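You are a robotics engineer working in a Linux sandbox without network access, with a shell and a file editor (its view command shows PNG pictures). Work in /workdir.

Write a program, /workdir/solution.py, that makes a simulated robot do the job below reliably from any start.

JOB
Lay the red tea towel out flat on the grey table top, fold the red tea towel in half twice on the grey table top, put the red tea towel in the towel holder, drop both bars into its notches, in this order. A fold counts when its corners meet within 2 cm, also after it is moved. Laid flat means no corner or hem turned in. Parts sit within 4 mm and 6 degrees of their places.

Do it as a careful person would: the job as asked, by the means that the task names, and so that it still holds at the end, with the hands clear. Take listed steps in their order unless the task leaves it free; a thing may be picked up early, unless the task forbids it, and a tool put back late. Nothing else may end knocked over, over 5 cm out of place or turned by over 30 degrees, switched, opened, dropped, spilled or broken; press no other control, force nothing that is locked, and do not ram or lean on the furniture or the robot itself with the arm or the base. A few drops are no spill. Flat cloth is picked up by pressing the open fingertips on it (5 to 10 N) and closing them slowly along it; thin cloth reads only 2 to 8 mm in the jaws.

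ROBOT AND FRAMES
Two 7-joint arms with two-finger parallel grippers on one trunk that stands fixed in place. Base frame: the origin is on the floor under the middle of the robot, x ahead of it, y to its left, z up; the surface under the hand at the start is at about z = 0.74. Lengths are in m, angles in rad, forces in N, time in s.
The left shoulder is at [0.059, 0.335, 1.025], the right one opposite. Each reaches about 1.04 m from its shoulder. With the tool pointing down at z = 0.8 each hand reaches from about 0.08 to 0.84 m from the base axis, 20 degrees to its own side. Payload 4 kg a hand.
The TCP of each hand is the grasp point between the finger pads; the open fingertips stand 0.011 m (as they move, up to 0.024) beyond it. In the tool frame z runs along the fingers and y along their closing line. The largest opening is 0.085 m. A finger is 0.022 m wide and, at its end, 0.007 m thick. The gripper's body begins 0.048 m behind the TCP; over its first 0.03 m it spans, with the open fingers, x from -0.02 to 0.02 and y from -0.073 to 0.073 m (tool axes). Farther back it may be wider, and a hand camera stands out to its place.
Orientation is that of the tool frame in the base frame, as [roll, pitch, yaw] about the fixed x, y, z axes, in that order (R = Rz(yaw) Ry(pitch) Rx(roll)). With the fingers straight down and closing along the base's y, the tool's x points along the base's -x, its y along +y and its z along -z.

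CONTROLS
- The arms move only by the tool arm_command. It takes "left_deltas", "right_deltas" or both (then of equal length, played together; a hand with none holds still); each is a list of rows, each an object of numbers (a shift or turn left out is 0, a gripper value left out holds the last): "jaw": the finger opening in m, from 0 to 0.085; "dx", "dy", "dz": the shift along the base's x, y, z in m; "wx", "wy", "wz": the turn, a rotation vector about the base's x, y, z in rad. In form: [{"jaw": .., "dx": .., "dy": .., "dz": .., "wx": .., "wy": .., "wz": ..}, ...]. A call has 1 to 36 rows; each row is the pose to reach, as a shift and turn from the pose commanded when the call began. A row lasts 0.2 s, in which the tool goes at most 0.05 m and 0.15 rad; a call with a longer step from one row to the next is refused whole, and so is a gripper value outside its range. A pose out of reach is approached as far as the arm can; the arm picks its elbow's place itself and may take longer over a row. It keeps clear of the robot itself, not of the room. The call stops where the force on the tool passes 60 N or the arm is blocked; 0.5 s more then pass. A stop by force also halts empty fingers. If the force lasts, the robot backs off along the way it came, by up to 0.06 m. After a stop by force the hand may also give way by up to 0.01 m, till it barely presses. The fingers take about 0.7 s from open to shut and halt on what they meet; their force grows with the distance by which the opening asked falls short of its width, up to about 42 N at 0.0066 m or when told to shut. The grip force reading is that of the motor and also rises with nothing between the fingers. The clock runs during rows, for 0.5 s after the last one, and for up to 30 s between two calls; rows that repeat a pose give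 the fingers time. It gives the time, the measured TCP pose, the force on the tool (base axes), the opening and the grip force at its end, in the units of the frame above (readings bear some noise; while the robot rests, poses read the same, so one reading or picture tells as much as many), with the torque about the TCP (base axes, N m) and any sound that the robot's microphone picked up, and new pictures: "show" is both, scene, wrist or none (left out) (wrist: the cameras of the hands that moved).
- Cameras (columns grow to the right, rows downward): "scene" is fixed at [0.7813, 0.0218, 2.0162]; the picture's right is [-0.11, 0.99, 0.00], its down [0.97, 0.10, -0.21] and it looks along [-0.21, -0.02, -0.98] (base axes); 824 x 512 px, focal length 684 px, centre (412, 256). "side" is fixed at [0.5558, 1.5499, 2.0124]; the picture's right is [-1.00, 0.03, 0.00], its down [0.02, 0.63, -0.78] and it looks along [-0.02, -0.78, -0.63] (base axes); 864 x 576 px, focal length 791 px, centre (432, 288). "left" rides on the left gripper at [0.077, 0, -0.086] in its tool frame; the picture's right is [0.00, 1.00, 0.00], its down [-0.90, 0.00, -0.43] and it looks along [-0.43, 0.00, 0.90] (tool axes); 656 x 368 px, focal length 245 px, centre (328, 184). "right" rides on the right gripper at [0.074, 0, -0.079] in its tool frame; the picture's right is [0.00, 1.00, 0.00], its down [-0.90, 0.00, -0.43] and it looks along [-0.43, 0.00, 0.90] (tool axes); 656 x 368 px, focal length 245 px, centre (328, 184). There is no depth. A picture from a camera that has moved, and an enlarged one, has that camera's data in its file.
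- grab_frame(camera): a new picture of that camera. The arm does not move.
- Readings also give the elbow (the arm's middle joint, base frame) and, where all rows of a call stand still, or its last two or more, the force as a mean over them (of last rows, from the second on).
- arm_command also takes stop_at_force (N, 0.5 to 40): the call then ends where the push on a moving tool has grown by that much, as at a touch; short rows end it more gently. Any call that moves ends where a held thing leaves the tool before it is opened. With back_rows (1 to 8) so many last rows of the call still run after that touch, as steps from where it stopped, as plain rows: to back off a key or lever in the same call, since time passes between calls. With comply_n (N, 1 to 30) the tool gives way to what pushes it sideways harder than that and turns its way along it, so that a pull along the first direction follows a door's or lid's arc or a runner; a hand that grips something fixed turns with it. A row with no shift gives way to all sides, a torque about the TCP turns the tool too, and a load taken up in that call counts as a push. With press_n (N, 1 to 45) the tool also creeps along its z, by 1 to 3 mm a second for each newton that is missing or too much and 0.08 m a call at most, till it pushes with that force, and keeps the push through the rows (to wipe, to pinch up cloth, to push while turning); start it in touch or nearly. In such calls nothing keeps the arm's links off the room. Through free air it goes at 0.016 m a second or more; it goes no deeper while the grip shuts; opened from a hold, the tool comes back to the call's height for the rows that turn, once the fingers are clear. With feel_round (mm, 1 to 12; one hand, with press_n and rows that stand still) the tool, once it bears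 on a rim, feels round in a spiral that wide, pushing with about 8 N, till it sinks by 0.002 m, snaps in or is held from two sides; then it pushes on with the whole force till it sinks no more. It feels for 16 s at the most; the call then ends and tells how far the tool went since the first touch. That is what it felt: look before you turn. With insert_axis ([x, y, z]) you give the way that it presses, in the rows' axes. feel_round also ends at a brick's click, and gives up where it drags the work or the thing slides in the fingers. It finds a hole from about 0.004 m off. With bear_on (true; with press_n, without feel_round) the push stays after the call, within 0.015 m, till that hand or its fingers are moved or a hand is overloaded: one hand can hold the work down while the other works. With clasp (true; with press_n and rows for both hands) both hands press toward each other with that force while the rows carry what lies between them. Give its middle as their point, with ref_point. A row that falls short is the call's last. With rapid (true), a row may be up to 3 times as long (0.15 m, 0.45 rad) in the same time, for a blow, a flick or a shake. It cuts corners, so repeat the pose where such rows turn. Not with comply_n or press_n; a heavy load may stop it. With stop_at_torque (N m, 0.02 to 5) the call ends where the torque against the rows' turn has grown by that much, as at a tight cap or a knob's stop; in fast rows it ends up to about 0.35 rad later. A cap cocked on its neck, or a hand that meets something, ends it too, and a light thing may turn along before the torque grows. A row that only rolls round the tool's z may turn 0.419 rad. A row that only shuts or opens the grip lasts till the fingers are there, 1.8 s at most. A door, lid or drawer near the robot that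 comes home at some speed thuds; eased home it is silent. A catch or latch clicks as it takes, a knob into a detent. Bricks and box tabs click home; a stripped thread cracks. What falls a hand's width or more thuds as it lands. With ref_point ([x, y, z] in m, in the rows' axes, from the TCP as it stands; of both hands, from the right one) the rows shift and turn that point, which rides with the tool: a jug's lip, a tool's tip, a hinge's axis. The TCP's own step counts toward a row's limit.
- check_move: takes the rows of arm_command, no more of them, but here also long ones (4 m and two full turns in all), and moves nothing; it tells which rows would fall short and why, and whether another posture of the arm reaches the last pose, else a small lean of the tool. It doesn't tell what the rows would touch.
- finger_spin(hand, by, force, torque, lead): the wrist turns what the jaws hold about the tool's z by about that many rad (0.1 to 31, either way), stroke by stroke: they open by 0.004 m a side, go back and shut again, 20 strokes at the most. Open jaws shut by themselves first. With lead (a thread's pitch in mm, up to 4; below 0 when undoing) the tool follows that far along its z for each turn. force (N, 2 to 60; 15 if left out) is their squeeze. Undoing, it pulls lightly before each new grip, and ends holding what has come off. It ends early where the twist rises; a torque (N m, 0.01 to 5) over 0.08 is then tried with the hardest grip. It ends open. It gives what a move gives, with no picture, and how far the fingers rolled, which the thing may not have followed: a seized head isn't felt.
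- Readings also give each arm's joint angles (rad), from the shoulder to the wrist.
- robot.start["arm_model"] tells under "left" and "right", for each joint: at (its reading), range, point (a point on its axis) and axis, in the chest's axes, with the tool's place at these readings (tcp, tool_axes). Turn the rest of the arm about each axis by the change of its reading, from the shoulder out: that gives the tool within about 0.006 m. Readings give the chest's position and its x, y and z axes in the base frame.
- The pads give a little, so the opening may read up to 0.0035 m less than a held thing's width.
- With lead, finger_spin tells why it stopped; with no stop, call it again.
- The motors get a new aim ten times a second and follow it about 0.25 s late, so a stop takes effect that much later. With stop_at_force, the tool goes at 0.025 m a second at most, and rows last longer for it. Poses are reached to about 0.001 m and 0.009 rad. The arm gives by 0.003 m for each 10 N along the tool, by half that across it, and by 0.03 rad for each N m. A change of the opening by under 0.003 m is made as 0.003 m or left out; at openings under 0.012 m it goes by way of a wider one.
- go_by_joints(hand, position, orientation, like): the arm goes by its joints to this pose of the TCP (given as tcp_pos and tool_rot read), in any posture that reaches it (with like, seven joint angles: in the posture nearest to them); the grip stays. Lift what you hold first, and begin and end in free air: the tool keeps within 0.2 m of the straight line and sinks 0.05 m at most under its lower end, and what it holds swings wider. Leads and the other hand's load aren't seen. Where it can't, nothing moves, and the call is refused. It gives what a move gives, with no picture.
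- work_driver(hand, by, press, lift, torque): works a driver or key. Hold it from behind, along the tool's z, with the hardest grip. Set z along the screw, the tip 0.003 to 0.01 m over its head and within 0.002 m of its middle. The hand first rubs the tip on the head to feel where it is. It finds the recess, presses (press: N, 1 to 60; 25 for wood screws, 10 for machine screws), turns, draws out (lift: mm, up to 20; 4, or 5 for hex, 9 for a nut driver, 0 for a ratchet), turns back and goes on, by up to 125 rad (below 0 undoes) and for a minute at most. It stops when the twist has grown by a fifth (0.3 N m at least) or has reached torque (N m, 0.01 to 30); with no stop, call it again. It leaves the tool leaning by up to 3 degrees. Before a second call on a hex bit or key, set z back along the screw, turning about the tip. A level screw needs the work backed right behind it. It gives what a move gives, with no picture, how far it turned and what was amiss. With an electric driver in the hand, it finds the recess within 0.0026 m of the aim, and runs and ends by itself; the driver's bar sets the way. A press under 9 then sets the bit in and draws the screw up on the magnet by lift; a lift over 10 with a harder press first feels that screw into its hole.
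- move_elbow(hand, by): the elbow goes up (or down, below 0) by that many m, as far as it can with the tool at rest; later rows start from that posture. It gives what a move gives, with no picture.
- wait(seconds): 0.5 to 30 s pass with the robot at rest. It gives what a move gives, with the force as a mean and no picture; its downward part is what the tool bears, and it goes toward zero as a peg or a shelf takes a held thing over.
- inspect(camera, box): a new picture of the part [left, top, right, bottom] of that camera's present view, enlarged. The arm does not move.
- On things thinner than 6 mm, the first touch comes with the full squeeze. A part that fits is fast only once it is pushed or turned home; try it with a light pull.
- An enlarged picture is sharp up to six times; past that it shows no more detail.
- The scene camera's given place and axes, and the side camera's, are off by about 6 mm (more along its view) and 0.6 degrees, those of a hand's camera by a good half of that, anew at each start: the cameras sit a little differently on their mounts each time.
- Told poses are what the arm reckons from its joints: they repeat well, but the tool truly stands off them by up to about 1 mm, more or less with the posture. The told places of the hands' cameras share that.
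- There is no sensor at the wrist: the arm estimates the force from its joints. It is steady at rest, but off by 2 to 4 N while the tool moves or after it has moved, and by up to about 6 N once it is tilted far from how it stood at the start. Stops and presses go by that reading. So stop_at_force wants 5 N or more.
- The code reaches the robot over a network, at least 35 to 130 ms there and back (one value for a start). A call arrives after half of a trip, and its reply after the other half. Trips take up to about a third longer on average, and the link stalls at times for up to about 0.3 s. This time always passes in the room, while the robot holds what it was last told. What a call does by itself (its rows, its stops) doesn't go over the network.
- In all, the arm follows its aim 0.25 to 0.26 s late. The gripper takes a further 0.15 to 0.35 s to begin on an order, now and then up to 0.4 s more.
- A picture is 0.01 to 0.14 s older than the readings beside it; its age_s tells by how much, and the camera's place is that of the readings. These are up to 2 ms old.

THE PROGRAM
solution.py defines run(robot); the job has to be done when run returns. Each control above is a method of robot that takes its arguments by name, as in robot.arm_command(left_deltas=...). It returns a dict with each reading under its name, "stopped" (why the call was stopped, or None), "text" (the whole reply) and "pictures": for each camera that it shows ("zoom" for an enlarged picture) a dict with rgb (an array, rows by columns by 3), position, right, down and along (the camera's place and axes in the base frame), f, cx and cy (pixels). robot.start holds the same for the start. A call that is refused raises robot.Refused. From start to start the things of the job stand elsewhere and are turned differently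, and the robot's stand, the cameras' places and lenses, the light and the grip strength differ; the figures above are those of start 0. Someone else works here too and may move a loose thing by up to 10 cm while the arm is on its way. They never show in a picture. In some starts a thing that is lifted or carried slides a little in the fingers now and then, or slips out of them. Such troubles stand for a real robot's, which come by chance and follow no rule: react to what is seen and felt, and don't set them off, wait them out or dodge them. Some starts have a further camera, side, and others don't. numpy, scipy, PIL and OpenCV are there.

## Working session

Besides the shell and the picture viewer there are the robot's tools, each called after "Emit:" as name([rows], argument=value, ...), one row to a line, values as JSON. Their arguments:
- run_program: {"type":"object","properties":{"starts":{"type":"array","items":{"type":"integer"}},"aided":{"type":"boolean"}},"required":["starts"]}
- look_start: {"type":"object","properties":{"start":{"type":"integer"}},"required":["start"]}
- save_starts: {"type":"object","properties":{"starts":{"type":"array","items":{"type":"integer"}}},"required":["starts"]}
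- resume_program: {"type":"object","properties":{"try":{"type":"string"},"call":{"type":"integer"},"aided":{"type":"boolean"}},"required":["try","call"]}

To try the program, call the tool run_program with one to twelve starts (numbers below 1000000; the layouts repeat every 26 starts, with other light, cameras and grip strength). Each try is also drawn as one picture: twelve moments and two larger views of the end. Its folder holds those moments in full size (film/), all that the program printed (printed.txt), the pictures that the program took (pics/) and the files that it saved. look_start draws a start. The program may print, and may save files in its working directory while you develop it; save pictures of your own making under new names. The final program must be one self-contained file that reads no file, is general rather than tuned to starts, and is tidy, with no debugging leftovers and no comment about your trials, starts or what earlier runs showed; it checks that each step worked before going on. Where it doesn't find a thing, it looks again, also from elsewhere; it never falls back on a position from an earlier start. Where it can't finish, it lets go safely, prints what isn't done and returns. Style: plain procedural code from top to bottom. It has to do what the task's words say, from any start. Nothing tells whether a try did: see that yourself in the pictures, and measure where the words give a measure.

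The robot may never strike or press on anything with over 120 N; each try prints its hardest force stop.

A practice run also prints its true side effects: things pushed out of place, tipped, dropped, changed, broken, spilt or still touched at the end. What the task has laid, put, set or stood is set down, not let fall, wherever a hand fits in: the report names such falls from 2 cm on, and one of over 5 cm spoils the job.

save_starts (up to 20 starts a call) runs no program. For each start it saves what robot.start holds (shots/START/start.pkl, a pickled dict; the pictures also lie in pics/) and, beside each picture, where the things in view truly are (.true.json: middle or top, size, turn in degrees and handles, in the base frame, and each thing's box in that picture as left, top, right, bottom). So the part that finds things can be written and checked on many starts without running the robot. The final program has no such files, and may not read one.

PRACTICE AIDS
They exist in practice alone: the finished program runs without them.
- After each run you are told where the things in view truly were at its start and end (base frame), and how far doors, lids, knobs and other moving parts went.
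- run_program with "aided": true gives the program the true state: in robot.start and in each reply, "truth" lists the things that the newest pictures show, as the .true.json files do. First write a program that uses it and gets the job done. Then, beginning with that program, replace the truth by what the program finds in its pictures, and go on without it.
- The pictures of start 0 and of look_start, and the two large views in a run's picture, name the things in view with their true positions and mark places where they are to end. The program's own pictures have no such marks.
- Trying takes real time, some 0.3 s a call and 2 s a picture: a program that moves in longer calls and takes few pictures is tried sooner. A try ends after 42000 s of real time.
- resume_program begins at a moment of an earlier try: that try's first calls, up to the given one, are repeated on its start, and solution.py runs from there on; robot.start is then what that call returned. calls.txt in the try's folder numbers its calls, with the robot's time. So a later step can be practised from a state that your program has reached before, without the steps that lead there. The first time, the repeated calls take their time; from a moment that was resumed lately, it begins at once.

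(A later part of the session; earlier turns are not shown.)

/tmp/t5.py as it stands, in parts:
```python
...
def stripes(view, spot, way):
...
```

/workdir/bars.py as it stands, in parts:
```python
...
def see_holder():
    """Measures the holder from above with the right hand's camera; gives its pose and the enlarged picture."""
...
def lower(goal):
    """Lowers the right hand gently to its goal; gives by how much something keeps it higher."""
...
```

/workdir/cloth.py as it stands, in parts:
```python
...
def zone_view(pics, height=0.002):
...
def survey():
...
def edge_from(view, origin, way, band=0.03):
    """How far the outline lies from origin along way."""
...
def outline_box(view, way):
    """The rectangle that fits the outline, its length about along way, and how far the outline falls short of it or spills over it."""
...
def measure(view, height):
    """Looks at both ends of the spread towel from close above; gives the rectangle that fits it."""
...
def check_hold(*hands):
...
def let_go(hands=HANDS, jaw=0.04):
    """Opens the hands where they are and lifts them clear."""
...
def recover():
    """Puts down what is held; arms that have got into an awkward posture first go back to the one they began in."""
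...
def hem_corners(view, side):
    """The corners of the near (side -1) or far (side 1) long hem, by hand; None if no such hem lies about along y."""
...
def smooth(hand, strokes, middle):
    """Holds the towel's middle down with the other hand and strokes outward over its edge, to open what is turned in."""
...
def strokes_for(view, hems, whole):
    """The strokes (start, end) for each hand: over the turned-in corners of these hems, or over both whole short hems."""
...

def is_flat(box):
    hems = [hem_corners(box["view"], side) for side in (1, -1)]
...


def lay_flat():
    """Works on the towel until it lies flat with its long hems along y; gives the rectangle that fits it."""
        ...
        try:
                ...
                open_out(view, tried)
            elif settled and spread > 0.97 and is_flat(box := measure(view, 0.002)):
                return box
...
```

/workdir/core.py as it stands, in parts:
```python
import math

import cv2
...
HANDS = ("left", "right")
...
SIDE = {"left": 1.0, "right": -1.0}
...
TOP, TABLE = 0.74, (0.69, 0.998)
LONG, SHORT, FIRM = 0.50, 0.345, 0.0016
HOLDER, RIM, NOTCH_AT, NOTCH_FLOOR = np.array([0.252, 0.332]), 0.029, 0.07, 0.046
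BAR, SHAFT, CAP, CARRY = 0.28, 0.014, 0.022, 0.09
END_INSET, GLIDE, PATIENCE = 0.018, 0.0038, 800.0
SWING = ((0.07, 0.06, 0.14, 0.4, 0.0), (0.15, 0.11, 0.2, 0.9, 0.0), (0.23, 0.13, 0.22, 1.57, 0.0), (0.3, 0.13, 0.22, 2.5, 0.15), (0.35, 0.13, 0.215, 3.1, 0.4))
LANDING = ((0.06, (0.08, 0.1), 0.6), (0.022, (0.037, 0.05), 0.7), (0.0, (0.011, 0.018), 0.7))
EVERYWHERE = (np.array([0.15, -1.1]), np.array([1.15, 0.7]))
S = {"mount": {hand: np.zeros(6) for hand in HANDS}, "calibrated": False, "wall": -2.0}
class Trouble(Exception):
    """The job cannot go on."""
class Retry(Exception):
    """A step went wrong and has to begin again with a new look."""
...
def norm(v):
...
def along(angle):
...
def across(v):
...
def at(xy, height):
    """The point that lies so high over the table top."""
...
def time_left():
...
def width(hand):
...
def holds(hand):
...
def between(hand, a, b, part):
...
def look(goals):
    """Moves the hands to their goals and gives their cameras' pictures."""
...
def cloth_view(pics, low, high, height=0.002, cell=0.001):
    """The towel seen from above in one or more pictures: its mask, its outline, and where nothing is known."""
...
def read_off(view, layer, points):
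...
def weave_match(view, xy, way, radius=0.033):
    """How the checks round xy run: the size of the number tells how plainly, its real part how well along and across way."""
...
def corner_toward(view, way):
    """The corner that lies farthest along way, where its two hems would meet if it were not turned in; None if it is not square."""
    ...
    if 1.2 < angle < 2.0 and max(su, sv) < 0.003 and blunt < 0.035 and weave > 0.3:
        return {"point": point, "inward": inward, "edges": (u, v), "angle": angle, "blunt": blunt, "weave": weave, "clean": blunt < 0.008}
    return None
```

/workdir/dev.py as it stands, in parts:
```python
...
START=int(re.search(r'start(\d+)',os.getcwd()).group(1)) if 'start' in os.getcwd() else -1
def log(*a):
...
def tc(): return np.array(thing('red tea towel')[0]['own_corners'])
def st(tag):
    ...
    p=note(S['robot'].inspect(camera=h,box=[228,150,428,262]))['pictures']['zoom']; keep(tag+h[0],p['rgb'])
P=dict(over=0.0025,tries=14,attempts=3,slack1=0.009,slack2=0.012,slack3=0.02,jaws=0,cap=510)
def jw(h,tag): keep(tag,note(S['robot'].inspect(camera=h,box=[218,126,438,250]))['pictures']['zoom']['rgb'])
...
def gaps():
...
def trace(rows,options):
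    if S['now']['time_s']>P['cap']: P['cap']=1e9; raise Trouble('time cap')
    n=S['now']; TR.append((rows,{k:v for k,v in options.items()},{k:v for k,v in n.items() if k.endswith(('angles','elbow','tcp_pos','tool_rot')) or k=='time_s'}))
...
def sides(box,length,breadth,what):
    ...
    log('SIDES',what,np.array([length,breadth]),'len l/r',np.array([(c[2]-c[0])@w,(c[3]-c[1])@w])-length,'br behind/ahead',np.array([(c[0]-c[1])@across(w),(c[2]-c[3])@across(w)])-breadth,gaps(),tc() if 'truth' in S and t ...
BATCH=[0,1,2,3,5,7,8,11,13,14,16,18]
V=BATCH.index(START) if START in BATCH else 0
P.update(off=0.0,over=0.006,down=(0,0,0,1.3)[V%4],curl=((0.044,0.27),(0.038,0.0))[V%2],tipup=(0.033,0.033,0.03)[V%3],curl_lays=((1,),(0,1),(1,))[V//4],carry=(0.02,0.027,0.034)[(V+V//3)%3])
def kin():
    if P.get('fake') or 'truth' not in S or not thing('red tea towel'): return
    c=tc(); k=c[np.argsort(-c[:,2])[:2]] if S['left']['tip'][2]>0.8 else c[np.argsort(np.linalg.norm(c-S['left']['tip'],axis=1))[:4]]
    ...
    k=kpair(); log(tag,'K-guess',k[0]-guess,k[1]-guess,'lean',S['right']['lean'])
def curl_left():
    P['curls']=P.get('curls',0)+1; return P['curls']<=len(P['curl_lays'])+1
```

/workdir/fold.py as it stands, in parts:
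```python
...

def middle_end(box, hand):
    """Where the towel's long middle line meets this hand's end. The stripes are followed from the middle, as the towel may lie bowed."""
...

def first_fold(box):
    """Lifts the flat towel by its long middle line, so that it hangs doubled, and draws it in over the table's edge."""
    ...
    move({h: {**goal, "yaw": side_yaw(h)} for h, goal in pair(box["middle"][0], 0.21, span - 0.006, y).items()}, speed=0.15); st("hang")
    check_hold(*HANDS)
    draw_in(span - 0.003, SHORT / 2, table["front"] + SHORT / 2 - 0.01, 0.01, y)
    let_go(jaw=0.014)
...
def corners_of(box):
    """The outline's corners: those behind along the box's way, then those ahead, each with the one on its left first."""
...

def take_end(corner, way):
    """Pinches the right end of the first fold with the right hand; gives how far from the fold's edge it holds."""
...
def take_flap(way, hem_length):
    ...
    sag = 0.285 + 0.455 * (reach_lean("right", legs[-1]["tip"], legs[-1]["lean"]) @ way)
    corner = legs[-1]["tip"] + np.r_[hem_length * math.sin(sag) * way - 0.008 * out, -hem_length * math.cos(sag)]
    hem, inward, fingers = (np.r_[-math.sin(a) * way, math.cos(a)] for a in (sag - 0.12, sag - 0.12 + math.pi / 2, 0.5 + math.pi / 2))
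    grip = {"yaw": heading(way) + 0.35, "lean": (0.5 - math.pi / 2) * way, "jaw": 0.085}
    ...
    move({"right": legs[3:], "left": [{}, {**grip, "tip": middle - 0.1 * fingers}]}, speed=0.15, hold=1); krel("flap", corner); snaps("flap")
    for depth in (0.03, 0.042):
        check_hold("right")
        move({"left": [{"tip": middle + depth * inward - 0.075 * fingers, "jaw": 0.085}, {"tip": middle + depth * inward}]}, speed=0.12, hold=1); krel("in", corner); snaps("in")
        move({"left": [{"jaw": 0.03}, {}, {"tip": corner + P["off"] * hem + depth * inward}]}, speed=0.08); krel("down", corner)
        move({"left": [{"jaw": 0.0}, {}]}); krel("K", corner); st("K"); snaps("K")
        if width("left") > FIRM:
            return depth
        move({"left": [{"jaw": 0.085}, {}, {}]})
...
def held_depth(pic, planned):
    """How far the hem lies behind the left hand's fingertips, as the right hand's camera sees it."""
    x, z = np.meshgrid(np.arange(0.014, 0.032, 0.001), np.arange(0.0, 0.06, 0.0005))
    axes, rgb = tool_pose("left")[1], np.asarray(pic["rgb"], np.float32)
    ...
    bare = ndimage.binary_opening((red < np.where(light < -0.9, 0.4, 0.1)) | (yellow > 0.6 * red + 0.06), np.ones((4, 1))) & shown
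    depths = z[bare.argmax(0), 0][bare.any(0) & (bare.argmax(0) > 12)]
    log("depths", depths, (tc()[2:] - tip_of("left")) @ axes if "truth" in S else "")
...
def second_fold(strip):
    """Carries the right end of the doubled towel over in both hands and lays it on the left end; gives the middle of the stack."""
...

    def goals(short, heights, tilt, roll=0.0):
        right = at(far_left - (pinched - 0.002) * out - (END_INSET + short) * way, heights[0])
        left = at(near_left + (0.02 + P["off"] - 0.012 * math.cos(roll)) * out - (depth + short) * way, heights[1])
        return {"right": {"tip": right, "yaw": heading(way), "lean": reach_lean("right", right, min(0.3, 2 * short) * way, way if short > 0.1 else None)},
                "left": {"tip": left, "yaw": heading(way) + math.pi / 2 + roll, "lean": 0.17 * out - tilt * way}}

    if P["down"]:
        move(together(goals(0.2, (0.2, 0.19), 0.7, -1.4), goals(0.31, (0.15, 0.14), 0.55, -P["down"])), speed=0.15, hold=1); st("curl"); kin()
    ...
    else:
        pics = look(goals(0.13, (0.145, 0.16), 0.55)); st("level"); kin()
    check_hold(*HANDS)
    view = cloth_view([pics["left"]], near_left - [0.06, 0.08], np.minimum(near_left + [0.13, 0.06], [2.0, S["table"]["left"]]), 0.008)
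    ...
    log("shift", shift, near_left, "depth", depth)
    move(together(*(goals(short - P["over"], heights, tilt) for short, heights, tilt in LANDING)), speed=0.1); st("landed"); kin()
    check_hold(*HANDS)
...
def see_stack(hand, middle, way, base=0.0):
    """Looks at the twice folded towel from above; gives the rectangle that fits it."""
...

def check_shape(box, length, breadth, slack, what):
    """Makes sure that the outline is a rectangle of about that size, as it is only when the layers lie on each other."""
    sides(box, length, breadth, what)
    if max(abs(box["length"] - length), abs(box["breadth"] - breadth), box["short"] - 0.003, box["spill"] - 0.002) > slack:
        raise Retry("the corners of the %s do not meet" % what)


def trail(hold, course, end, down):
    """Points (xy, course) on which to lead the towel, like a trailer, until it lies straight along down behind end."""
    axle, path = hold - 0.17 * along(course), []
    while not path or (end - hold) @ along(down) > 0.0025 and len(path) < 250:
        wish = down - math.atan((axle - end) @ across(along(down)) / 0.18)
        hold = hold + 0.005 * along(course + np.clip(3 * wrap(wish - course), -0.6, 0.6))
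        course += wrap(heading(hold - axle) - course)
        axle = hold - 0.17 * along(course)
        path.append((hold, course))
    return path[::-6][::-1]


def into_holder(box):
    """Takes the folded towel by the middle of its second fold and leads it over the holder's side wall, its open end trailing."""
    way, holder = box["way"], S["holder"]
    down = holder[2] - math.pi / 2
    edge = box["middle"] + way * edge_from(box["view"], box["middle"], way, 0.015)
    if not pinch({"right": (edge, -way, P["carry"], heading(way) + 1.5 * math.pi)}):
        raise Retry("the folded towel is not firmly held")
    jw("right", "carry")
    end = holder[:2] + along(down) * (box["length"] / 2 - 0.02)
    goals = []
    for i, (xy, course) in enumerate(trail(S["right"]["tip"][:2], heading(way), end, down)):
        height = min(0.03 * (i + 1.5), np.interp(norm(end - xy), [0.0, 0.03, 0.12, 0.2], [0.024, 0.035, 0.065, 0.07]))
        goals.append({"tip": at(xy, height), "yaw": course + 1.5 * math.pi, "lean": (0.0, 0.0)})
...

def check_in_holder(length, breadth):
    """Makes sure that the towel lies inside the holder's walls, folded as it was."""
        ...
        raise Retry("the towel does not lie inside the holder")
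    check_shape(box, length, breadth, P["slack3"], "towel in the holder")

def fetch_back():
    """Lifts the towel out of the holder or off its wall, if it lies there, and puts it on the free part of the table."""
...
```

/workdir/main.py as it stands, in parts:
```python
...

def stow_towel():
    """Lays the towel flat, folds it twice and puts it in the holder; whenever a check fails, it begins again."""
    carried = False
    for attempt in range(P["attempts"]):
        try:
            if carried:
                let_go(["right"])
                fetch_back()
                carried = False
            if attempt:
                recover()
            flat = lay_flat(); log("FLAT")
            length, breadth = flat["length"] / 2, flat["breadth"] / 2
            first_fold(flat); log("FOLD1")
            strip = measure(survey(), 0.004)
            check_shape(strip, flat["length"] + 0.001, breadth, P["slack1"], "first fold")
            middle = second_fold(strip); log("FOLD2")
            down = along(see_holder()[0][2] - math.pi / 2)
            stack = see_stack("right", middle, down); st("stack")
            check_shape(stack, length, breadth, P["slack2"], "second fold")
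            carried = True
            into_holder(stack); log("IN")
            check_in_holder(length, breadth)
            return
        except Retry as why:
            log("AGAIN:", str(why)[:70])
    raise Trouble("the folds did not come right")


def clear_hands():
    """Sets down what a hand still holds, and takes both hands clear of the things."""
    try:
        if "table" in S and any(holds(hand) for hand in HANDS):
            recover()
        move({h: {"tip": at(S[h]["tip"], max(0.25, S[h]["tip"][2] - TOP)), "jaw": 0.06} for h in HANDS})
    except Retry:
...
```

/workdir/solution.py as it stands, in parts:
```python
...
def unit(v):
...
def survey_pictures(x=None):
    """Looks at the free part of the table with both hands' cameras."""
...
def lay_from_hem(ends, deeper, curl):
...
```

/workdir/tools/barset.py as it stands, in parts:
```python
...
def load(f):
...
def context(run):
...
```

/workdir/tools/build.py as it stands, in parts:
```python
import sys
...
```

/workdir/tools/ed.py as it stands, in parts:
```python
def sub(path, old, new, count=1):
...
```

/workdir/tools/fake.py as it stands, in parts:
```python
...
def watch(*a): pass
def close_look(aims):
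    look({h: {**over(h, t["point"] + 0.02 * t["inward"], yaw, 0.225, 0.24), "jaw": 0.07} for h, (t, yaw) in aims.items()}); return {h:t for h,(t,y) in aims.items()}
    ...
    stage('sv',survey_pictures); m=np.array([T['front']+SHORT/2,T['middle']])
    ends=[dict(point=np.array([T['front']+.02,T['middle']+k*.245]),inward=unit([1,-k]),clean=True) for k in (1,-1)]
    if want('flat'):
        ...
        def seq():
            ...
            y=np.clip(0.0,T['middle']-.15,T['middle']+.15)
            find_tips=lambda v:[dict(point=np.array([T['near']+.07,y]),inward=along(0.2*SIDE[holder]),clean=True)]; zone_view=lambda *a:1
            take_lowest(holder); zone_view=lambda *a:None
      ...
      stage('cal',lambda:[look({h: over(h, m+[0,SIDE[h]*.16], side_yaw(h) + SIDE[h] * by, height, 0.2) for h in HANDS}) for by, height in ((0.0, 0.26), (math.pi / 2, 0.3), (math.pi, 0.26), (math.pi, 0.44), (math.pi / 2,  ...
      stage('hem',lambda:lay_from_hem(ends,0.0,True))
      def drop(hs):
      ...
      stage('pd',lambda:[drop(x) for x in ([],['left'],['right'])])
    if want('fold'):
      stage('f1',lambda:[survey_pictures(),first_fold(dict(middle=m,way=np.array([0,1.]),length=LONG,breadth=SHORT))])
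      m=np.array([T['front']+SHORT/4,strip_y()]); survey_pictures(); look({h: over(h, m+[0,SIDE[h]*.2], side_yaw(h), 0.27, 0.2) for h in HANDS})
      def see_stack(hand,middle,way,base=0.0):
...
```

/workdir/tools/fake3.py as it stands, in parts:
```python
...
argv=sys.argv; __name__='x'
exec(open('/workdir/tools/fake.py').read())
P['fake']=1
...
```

View /tmp/m.png

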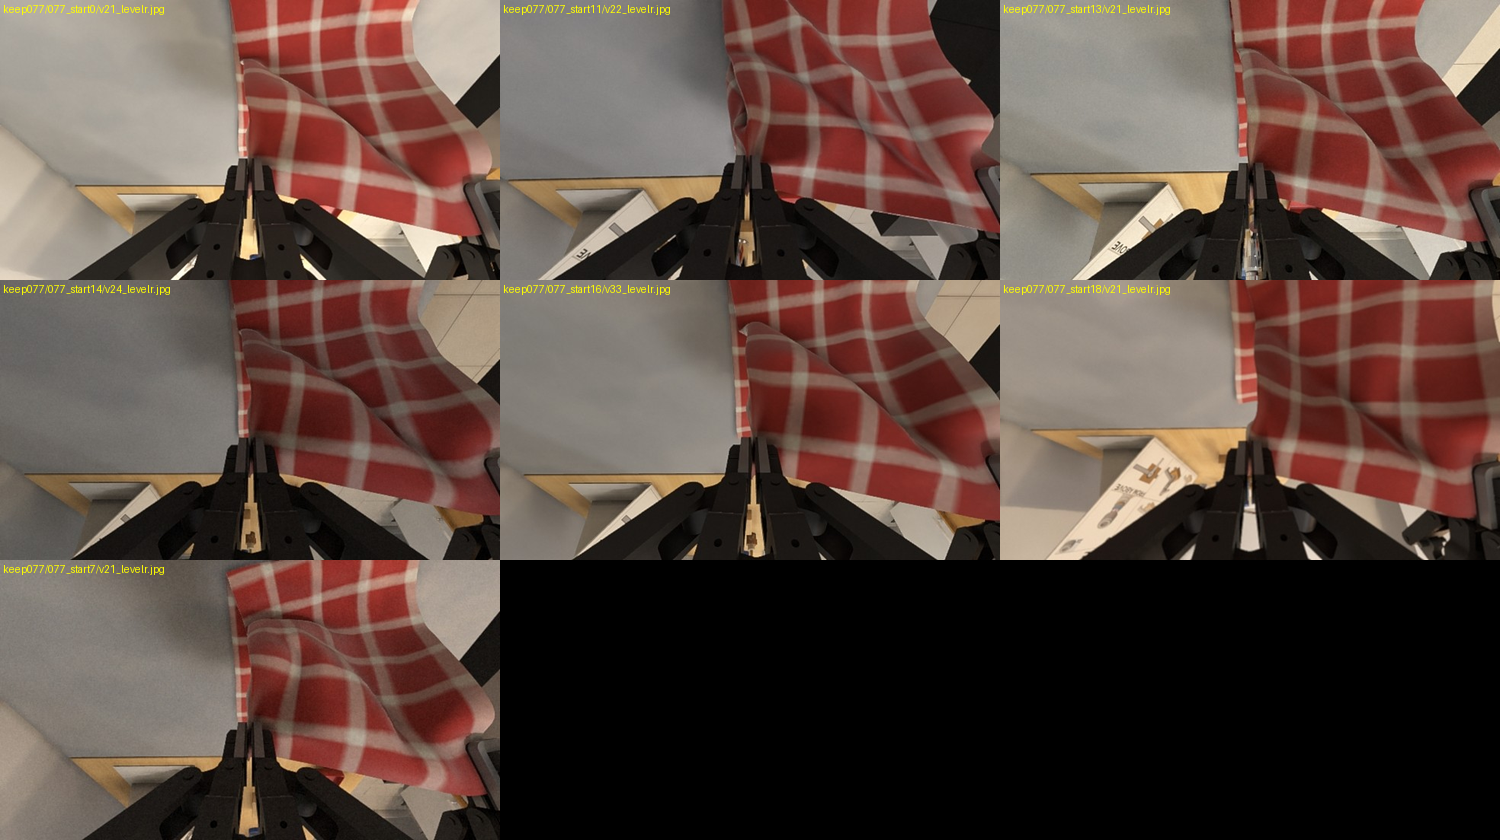

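```bash
cd /workdir && python3 - <<'E'
exec(open('tools/ed.py').read())
between('fold.py','def middle_end(box, hand):','def first_fold(box):','''def stripes(view, spot, way):
    """The towel's redness along a line through spot."""
    return read_off(view, "red", spot + np.arange(-0.04, 0.04, 0.001)[:, None, None] * way + np.arange(-0.015, 0.015, 0.001)[:, None] * across(way)).mean(1)


def stripe_shift(pattern, view, spot, way, reach):
    """How far along way from spot a pattern of stripes fits best."""
    return max(np.arange(-reach, reach, 0.0005), key=lambda shift: np.corrcoef(pattern, stripes(view, spot + shift * way, way))[0, 1])


def middle_end(box, hand):
    """Where the towel's long middle line meets this hand's end. The stripes are followed from the middle, as the towel may lie bowed."""
    view, way, side = box["view"], SIDE[hand] * box["way"], across(box["way"])
    spot = box["middle"] + side * (edge_from(view, box["middle"], side, 0.05) - edge_from(view, box["middle"], -side, 0.05)) / 2
    pattern = stripes(view, spot, side)
    for _ in range(4):
        spot = spot + way * (box["length"] / 2 - 0.02) / 4
        spot = spot + side * stripe_shift(pattern, view, spot, side, 0.01)
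    return spot + way * edge_from(view, spot, way, 0.015)


''')
sub('fold.py','''def take_end(corner, way):''','''def check_shape(box, length, breadth, slack, what):
    """Makes sure that the outline is a rectangle of about that size, as it is only when the layers lie on each other."""
    sides(box, length, breadth, what)
    if max(abs(box["length"] - length), abs(box["breadth"] - breadth), box["short"] - 0.003, box["spill"] - 0.002) > slack:
        raise Retry("the layers of the %s do not lie on each other" % what)


def check_strip(strip, flat):
    """Makes sure that no layer of the doubled towel stands out at its corners."""
    check_shape(strip, flat["length"], flat["breadth"] / 2, 0.01, "first fold")
    near_right, far_right, near_left, far_left = corners_of(strip)
    broadest = max((near - far) @ across(strip["way"]) for near, far in ((near_right, far_right), (near_left, far_left)))
    if broadest > flat["breadth"] / 2 + 0.007 or (near_left - near_right) @ strip["way"] > LONG + 0.006:
        raise Retry("the corners of the first fold do not meet")


def check_stack(stack, flat, slack):
    """Makes sure that the twice folded towel is smooth, and that the stripes of its top layer put that layer's corner on the others."""
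    check_shape(stack, flat["length"] / 2, flat["breadth"] / 2, slack, "second fold")
    view, way = stack["view"], stack["way"] * np.sign(stack["way"][1])
    spots = [stack["middle"] + u * (stack["length"] / 2 - 0.03) * way + v * (stack["breadth"] / 2 - 0.03) * across(way)
             for u in np.linspace(-1, 1, 7) for v in np.linspace(-1, 1, 5)]
    top, bottom, offsets = corner_toward(flat["view"], np.array([1, -1]))["point"], corners_of({**stack, "way": way})[2], []
    for (u, v), (p, q) in zip(itertools.permutations((flat["way"], across(flat["way"]))), itertools.permutations((-way, -across(way)))):
        offsets.append(stripe_shift(stripes(flat["view"], top + 0.06 * u + 0.035 * v, u), view, bottom + 0.06 * p + 0.035 * q, p, 0.0215))
    log("STACK top short", np.array(offsets), "weave", float(min(weave_match(view, spot, way).real for spot in spots)))
    if min(weave_match(view, spot, way).real for spot in spots) < 0.45 or norm(offsets) > 0.011:
        raise Retry("the corners of the second fold do not meet")


def take_end(corner, way):''')
between('fold.py','''def check_shape(box, length, breadth, slack, what):
    """Makes sure that the outline is a rectangle of about that size, as it is only when the layers lie on each other."""
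    sides(box, length, breadth, what)
    if max(abs(box["length"] - length), abs(box["breadth"] - breadth), box["short"] - 0.003, box["spill"] - 0.002) > slack:
        raise Retry("the corners''','def trail(','')
sub('fold.py','for depth in (0.03, 0.042):\n        check_hold("right")','for depth, least in ((0.03, TWO_LAYERS), (0.042, FIRM)):\n        check_hold("right")')
sub('fold.py','corner + P["off"] * hem + depth * inward','corner + depth * inward')
sub('fold.py','if width("left") > FIRM:\n            return depth','if width("left") > least:\n            return depth')
sub('fold.py','np.arange(0.0, 0.06, 0.0005))','np.arange(planned - 0.014, planned + 0.016, 0.0005))')
sub('fold.py','(bare.argmax(0) > 12)]','(bare.argmax(0) > 2)]')
sub('fold.py','def goals(short, heights, tilt, roll=0.0):','def goals(short, heights, tilt):')
sub('fold.py','(0.02 + P["off"] - 0.012 * math.cos(roll)) * out','0.008 * out')
sub('fold.py','math.pi / 2 + roll,','math.pi / 2,')
between('fold.py','    if P["down"]:','    check_hold(*HANDS)\n    view = cloth_view([pics["left"]]','    pics = look(goals(0.13, (0.145, 0.16), 0.55)); st("level"); kin()\n')
sub('fold.py','*(goals(short - P["over"], heights, tilt) for short, heights, tilt in LANDING)','*(goals(*leg) for leg in LANDING)')
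sub('core.py','LANDING = ((0.06, (0.08, 0.1), 0.6), (0.022, (0.037, 0.05), 0.7), (0.0, (0.011, 0.018), 0.7))','LANDING = ((0.054, (0.08, 0.1), 0.6), (0.016, (0.037, 0.05), 0.7), (-0.006, (0.011, 0.018), 0.7))')
sub('core.py','LONG, SHORT, FIRM = 0.50, 0.345, 0.0016','LONG, SHORT, FIRM, TWO_LAYERS = 0.50, 0.345, 0.0016, 0.00215')
sub('core.py','END_INSET, GLIDE, PATIENCE = 0.018, 0.0038, 800.0','END_INSET, GLIDE, BLUNT, PATIENCE = 0.018, 0.0038, 0.012, 800.0')
sub('core.py','"clean": blunt < 0.008}','"clean": blunt < BLUNT}')
sub('core.py','import math\n','import itertools\nimport math\n')
sub('fold.py','(edge, -way, P["carry"],','(edge, -way, 0.02,')
sub('fold.py','def check_in_holder(length, breadth):','def check_in_holder(flat):')
sub('fold.py','check_shape(box, length, breadth, P["slack3"], "towel in the holder")','check_stack(box, flat, 0.008)')
between('cloth.py','def is_flat(box):','def lay_flat():','''def is_flat(box, blunt):
    hems = [hem_corners(box["view"], side) for side in (1, -1)]
    log("blunt", [[round(c["blunt"], 4) for c in hem.values()] for hem in hems if hem])
    return (box["length"] > LONG - 0.016 and box["breadth"] > SHORT + 0.003 and max(box["short"], box["spill"]) < 0.0115
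            and all(hem and all(corner["blunt"] < blunt for corner in hem.values()) for hem in hems))


''')
sub('cloth.py','is_flat(box := measure(view, 0.002)):','is_flat(box := measure(view, 0.002), 0.015 if smoothed else BLUNT):')
between('main.py','def stow_towel():','def clear_hands():','''def stow_towel():
    """Lays the towel flat, folds it twice and puts it in the holder; whenever a check fails, it begins again."""
    begun = carried = False
    while time_left():
        try:
            if carried:
                let_go(["right"])
                fetch_back()
                carried = False
            if begun:
                recover()
            begun = True
            flat = lay_flat(); log("FLAT")
            first_fold(flat); log("FOLD1")
            strip = measure(survey(), 0.004)
            check_strip(strip, flat)
            middle = second_fold(strip); log("FOLD2")
            stack = see_stack("right", middle, along(see_holder()[0][2] - math.pi / 2)); st("stack")
            check_stack(stack, flat, 0.012)
            carried = True
            into_holder(stack); log("IN")
            check_in_holder(flat)
            return
        except Retry as why:
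            log("AGAIN:", str(why)[:70])
    raise Trouble("the folds did not come right")


''')
sub('main.py','''        if "table" in S and any(holds(hand) for hand in HANDS):
            recover()
''','''        if holds("right") and width("right") > SHAFT - 0.005:
            lower({"tip": at(S["right"]["tip"], 0.003)})
            let_go(["right"], jaw=0.026)
        elif any(holds(hand) for hand in HANDS):
            recover()
''')
# dev
s=open('dev.py').read()
i=s.index('BATCH=['); j=s.index('def kin():')
s=s[:i]+'''BATCH=[0,1,2,3,5,7,8,11,13,14,16,18]
V=BATCH.index(START) if START in BATCH else 0
P.update(gap1=0.034)
BLUNT=(0.009,0.012)[V%2]
'''+s[j:]
s=s[:s.index('def curl_left():')]
s=s.replace("P=dict(over=0.0025,tries=14,attempts=3,slack1=0.009,slack2=0.012,slack3=0.02,jaws=0,cap=510)","P=dict(jaws=0,cap=520)\nclass Cap(BaseException): pass")
s=s.replace("if S['now']['time_s']>P['cap']: P['cap']=1e9; raise Trouble('time cap')","if S['now']['time_s']>P['cap']: raise Cap()")
s+='''_run=run
def run(robot):
    try: _run(robot)
    except Cap: log('TROUBLE time cap'); st('end'); log('gaps',gaps())
'''
open('dev.py','w').write(s)
E
sed -n '/^def check_shape/,/^def take_end/p' fold.py | head -5; grep -n "def check_shape" fold.py; grep -n 'P\[' core.py cloth.py fold.py bars.py main.py find.py; cat exp.py | head -5; python3 tools/build.py; python3 tools/names.py solution.py
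```

```text
def check_shape(box, length, breadth, slack, what):
    """Makes sure that the outline is a rectangle of about that size, as it is only when the layers lie on each other."""
    sides(box, length, breadth, what)
    if max(abs(box["length"] - length), abs(box["breadth"] - breadth), box["short"] - 0.003, box["spill"] - 0.002) > slack:
        raise Retry("the layers of the %s do not lie on each other" % what)
78:def check_shape(box, length, breadth, slack, what):
fold.py:48:    for inset, gap in ((0.016, P["gap1"]), (0.022, 0.04), (0.016, 0.03)):
unused: ['jaws', 'on_plane', 'restore', 'saved_view', 'set_table', 'sidelook', 'zoom']
```

```bash
cd /workdir && python3 - <<'E'
exec(open('tools/ed.py').read())
sub('fold.py','P["gap1"]','0.034'); sub('dev.py','P.update(gap1=0.034)\n','')
f='tools/fake.py'
sub(f,'def close_look(aims):','def close_look(aims,find):')
sub(f,"ends=[dict(point=np.array([T['front']+.02,T['middle']+k*.245]),inward=unit([1,-k]),clean=True) for k in (1,-1)]","ends={h:dict(point=np.array([T['front']-.02,T['middle']+k*.245]),inward=unit([1,-k]),clean=False) for h,k in SIDE.items()}; fars={h:dict(point=np.array([T['front']+.335,T['middle']+k*.245]),inward=unit([-1,-k]),clean=False) for h,k in SIDE.items()}")
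sub(f,"find_tips=lambda v:[dict(point=np.array([T['near']+.07,y]),inward=along(0.2*SIDE[holder]),clean=True)]; zone_view=lambda *a:1","globals()['free_end']=lambda *a:dict(point=np.array([T['near']+.07,y]),inward=along(0.2*SIDE[holder]),clean=True)")
sub(f,"stage('hem',lambda:lay_from_hem(ends,0.0,True))","stage('hem',lambda:lay_from_hem(ends,0.0))\n      for whole in (0,1):\n        survey_pictures()\n        for h,ls in strokes_for(None,[fars,ends],whole).items():\n          t0=S['robot'].t; stage('sm'+h[0],lambda:smooth(h,ls,m)); print(f'({S[\"robot\"].t-t0:.0f})',end='')")
sub(f,"    if want('fold'):\n","    if want('fold'):\n      middle_end=lambda b,h:b['middle']+SIDE[h]*b['way']*.246\n")
E
python3 tools/build.py; python3 tools/names.py solution.py; time python3 tools/fake.py flat,fold,bars 2>&1 | cut -c1-420
```

```text
unused: ['jaws', 'on_plane', 'restore', 'saved_view', 'set_table', 'sidelook', 'zoom']
(0.578, 0.026) sv:e1 openl:e6 openr:[l4 0.10] cal:e1 hem: sml:(15) smr:(14) sml:(36) smr:(35) pd: f1:e1d7 K:g49 f2:g39 lk: in:[([0.001, -0.101], 0)] fb:e1 bar:w45 bar:[r7 0.04]e5
(0.678, -0.424) sv: openl:e2d6 openr:e1 cal:e1 hem: sml:(15) smr:(14) sml:(36) smr:(35) pd: f1: K:g49 f2:g37 lk: in:[([0.002, -0.102], 1)] fb: bar:e1 bar:
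(0.578, -0.374) sv: openl:[r4 0.09]e1 openr:[r4 0.09]e2d7 cal:e2d5 hem: sml:(15) smr:(14) sml:(36) smr:(35) pd: f1: K:g49e1 f2:g37 lk: in:[([0.0, -0.103], 0)] fb: bar: bar:
(0.678, 0.026) sv: openl:e2d7 openr: cal:e1d6 hem: sml:(15) smr:(14) sml:(36) smr:(35) pd: f1:e1 K:g49 f2:g39 lk: in:[([0.003, -0.105], 2)] fb:e1 bar: bar:
(0.778, 0.026) sv: openl: openr:e1 cal: hem: sml:(15) smr:(14) sml:(36) smr:(35) pd: f1:e1 K:g49e1 f2:g37 lk: in:[([0.003, -0.104], 2)] fb:e1 bar: bar:
(0.578, -0.174) sv: openl:[l4 0.08]e3d7 openr:[r4 0.09]e1 cal:e2 hem: sml:(15) smr:(14) sml:(36) smr:(35) pd:e1 f1: K:g49 f2:g37 lk: in:[([0.001, -0.101], 0)] fb: bar: bar:
(0.728, -0.324) sv: openl:e4 openr: cal:e2d5 hem: sml:(15) smr:(14) sml:(36) smr:(35) pd: f1: K:g49 f2:g37 lk: in:[([0.002, -0.101], 1)] fb: bar: bar:
(0.728, -0.024) sv: openl: openr: cal:e3 hem:e1 sml:(15) smr:(14) sml:(36) smr:(35) pd: f1: K:g49 f2:g39 lk: in:[([0.003, -0.104], 2)] fb: bar: bar:
(0.628, -0.024) sv:e2 openl:e1 openr: cal:e2d5 hem: sml:(15) smr:(14) sml:(36) smr:(35) pd: f1: K:g49 f2:g37 lk: in:[([0.002, -0.102], 1)] fb: bar: bar:
(0.678, -0.074) sv:[r7 0.09]e1d5 openl:e4d7 openr: cal:e1d6 hem:e1 sml:(15) smr:(14) sml:(36) smr:(35) pd: f1: K:g49 f2:g37 lk:e1 in:[([0.003, -0.105], 2)] fb: bar: bar:
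(0.578, -0.274) sv: openl:[l4 0.09]e3 openr:[r4 0.08]e5 cal: hem: sml:(15) smr:(14) sml:(36) smr:(35) pd: f1: K:g49 f2:g33 lk: in:[([0.001, -0.103], 0)] fb: bar: bar:
(0.778, -0.224) sv: openl:e1d4 openr: cal:e1 hem: sml:(15) smr:(14) sml:(36) smr:(35) pd: f1:e1 K:g49 f2:g37 lk: in:[([0.003, -0.104], 2)] fb: bar: bar:
(0.628, -0.224) sv: openl:e5d7 openr:[r4 0.08]e2d7 cal:e2 hem: sml:(15) smr:(14) sml:(36) smr:(35) pd: f1: K:g49 f2:g33 lk: in:[([0.002, -0.102], 1)] fb: bar:e1 bar:
(0.778, -0.124) sv: openl:e1 openr:e1 cal: hem: sml:(15) smr:(14) sml:(36) smr:(35) pd: f1: K:g49 f2:g35 lk: in:[([0.003, -0.104], 2)] fb: bar: bar:
real	1m59.417s
user	1m55.245s
sys	0m0.167s
```

```bash
cd /workdir && cat > /tmp/t7.py <<'E'
exec(open('/workdir/tools/barset.py').read())
def sides(*a): pass
def tr(fn):
    try: fn(); return 'ok'
    except Retry as e: return 'NO '+str(e)[:28]
for run in sorted(glob.glob('/workdir/keep077/*')+glob.glob('/workdir/runs/076*')+glob.glob('/workdir/runs/068*')):
    lines=context(run); flat=None; out=[]
    for f in sorted(glob.glob(run+'/v*_stack.pkl')+glob.glob(run+'/v*_measure.pkl')):
        pics,t=pickle.load(open(f,'rb')); S['truth']=t
        if 'measure' in f:
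            v=zone_view(pics)
            if v['area']/(LONG*SHORT)>0.7:
                flat=outline_box(v,[0,1.])
                if '077' in run or '068' in run: out.append('F%d%d%d'%tuple(is_flat(flat,b) for b in (.009,.012,.015)))
                middle_end(flat,'left')
            else:
                b=outline_box(zone_view(pics,0.004),[0,1.]); out.append(('strip',int(np.sort(gaps())[1]*1000),tr(lambda:check_strip(b,flat))))
        else:
            c=tc(); inh=c[:,2].min()>0.747 and norm(c.mean(0)[:2]-S['holder'][:2])<0.2
            v=cloth_view(pics,c.mean(0)[:2]-[.2,.42],c.mean(0)[:2]+[.35,.15],0.016 if inh else 0.008); b=outline_box(v,[0,-1.])
            out.append(('H' if inh else 'T',int(gaps().max()*1000),tr(lambda:check_stack(b,flat,0.008 if inh else 0.012))))
    if out: print(run[-11:],*out)
E
python3 /tmp/t7.py
cat > /tmp/t8.py <<'E'
exec(open('/workdir/tools/barset.py').read())
def log(*a): print('   ',*a) if a[0] in ('hems','again:') else None
def show(*a,**k): pass
def st(*a): pass
def gaps(): return ''
class Out(Exception): pass
for run in ['/workdir/keep077/077_start%d'%i for i in (1,5,3,13)]:
    context(run); print(run); S['calibrated']=False; S['now']={'time_s':0}
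    fs=sorted(glob.glob(run+'/v*_survey.pkl')); cur=[None]
    def survey():
        if not fs: raise Out
        pics,_=pickle.load(open(fs.pop(0),'rb')); cur[0]={**zone_view(pics),'pics':pics}; return cur[0]
    def calibrate(v): S['calibrated']=True; print('  cal')
    def measure(v,h): print('  measure'); return outline_box(v,[0,1.])
    def open_out(v,t): print('  open')
    def smooth(h,l,m): print('  smooth',h,len(l))
    def lay_from_hem(n,d): print('  lay'); return True
    try: lay_flat(); print('  FLAT')
    except Out: pass
E
python3 /tmp/t8.py | tr '\n' ' ' | sed 's/  */ /g; s/\/workdir/\n/g' | cut -c1-1300
```

```text
/077_start0 F111 ('strip', 25, 'ok') ('T', 14, 'ok') ('H', 12, 'ok')
/077_start1 F000 F000 F000 F000 F000 F000
077_start11 F011 ('strip', 32, 'NO the corners of the first fol') ('T', 169, 'NO the corners of the second fo') ('H', 166, 'NO the layers of the second fol')
077_start13 F111 ('strip', 3, 'ok') ('T', 17, 'ok') ('H', 26, 'NO the corners of the second fo')
077_start14 F111 ('strip', 13, 'ok') ('T', 14, 'ok') ('H', 13, 'ok')
077_start16 F000 F001 ('strip', 16, 'ok') ('T', 20, 'ok') ('H', 19, 'ok')
077_start18 F111 ('strip', 6, 'ok') ('T', 16, 'ok') ('H', 27, 'NO the corners of the second fo')
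/077_start2 F111 ('strip', 20, 'NO the corners of the first fol')
/077_start5 F000 F000 F000 F000
/077_start7 F111 ('strip', 9, 'ok') ('T', 12, 'ok') ('H', 12, 'ok')
/077_start8 F111 ('strip', 29, 'NO the corners of the first fol') F000 F001 F111
/068_start0 F111 ('strip', 19, 'ok') ('T', 24, 'ok') ('H', 33, 'NO the corners of the second fo')
068_start10 F000 F001 F001 ('strip', 11, 'ok') ('T', 25, 'ok') ('H', 26, 'NO the corners of the second fo')
/068_start4 F000 F111 ('strip', 6, 'ok') ('T', 151, 'NO the corners of the second fo')
/068_start6 F111 ('strip', 15, 'ok') ('T', 177, 'NO the corners of the second fo') ('H', 173, 'NO the layers of the second fol')
/068_start9 F001 ('strip', 5, 'ok') ('T', 15, 'ok') ('H', 18, 'ok')
076_start12 ('strip', 4, 'ok') ('T', 20, 'ok') ('H', 28, 'NO the corners of the second fo')
076_start19 ('strip', 15, 'ok') ('T', 247, 'NO the layers of the second fol') ('T', 247, 'NO the layers of the second fol') ('T', 247, 'NO the layers of the second fol') ('T', 247, 'NO the layers of the second fol')

/keep077/077_start1 open cal hems [[0.004, 0.0023]] strokes {} lay hems [[0.0035, 0.011], [0.0129, 0.0032]] strokes {'left': 6, 'right': 6} smooth left 6 smooth right 6 hems [[0.0035, 0.0013]] strokes {} lay hems [[0.0029, 0.0059], [0.005, 0.0012]] strokes {'left': 5, 'right': 5} smooth left 5 smooth right 5 hems [[0.0132, 0.0008], [0.0044, 0.0016]] strokes {} lay hems [[0.0025, 0.0103], [0.0043, 0.0014]] strokes {'left': 5, 'right': 6} smooth left 5 smooth right 6 hems [[0.0035, 0.0028]] strokes {} lay hems [[0.0022, 0.0101], [0.0091, 0.002]] strokes {'left': 6, 'right': 6} smooth left 6 smooth right 6 hems [[0.0133, 0.001], [0.0029, 0.0014]] strokes {} lay hems [[0.0031, 0.0136], [0.0051, 0.0016]] strokes {'left': 5, 'right': 6} smooth left 5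 smooth right 6 hems [[0.0157, 0.0016], [0.0034, 0.0003]] strokes {} lay 
/keep077/077_start5 open open cal hems [[0.0037, 0.0204]] strokes {'right': 1} smooth right 1 hems [[0.0035, 0.0203]] strokes {} lay hems [[0.0037, 0.0198]] strokes {'right': 1} smooth right 1 hems [[0.0036, 0.0204]] strokes {} lay hems [[0.0035, 0.0201]] strokes {'right': 1} smooth right 1 hems [[0.0038, 0.0199]] strokes {} lay open 
/keep077/077_start3 open open open open open open open open open open open open open open 
/keep077/077_start13 open cal hems [[0.0035, 0.0034]] strokes {} lay hems [[0.0025, 0.0008], [0.0054, 0.0026]] strokes {} lay measure FLAT 
```

```bash
cd /workdir && sed -i 's/^BATCH=.*/BATCH=[1,2,3,5,8,11,13,18,4,6,15,17]/' dev.py && python3 tools/build.py && python3 tools/names.py solution.py
```

```text
unused: ['jaws', 'on_plane', 'restore', 'saved_view', 'set_table', 'sidelook', 'zoom']
```

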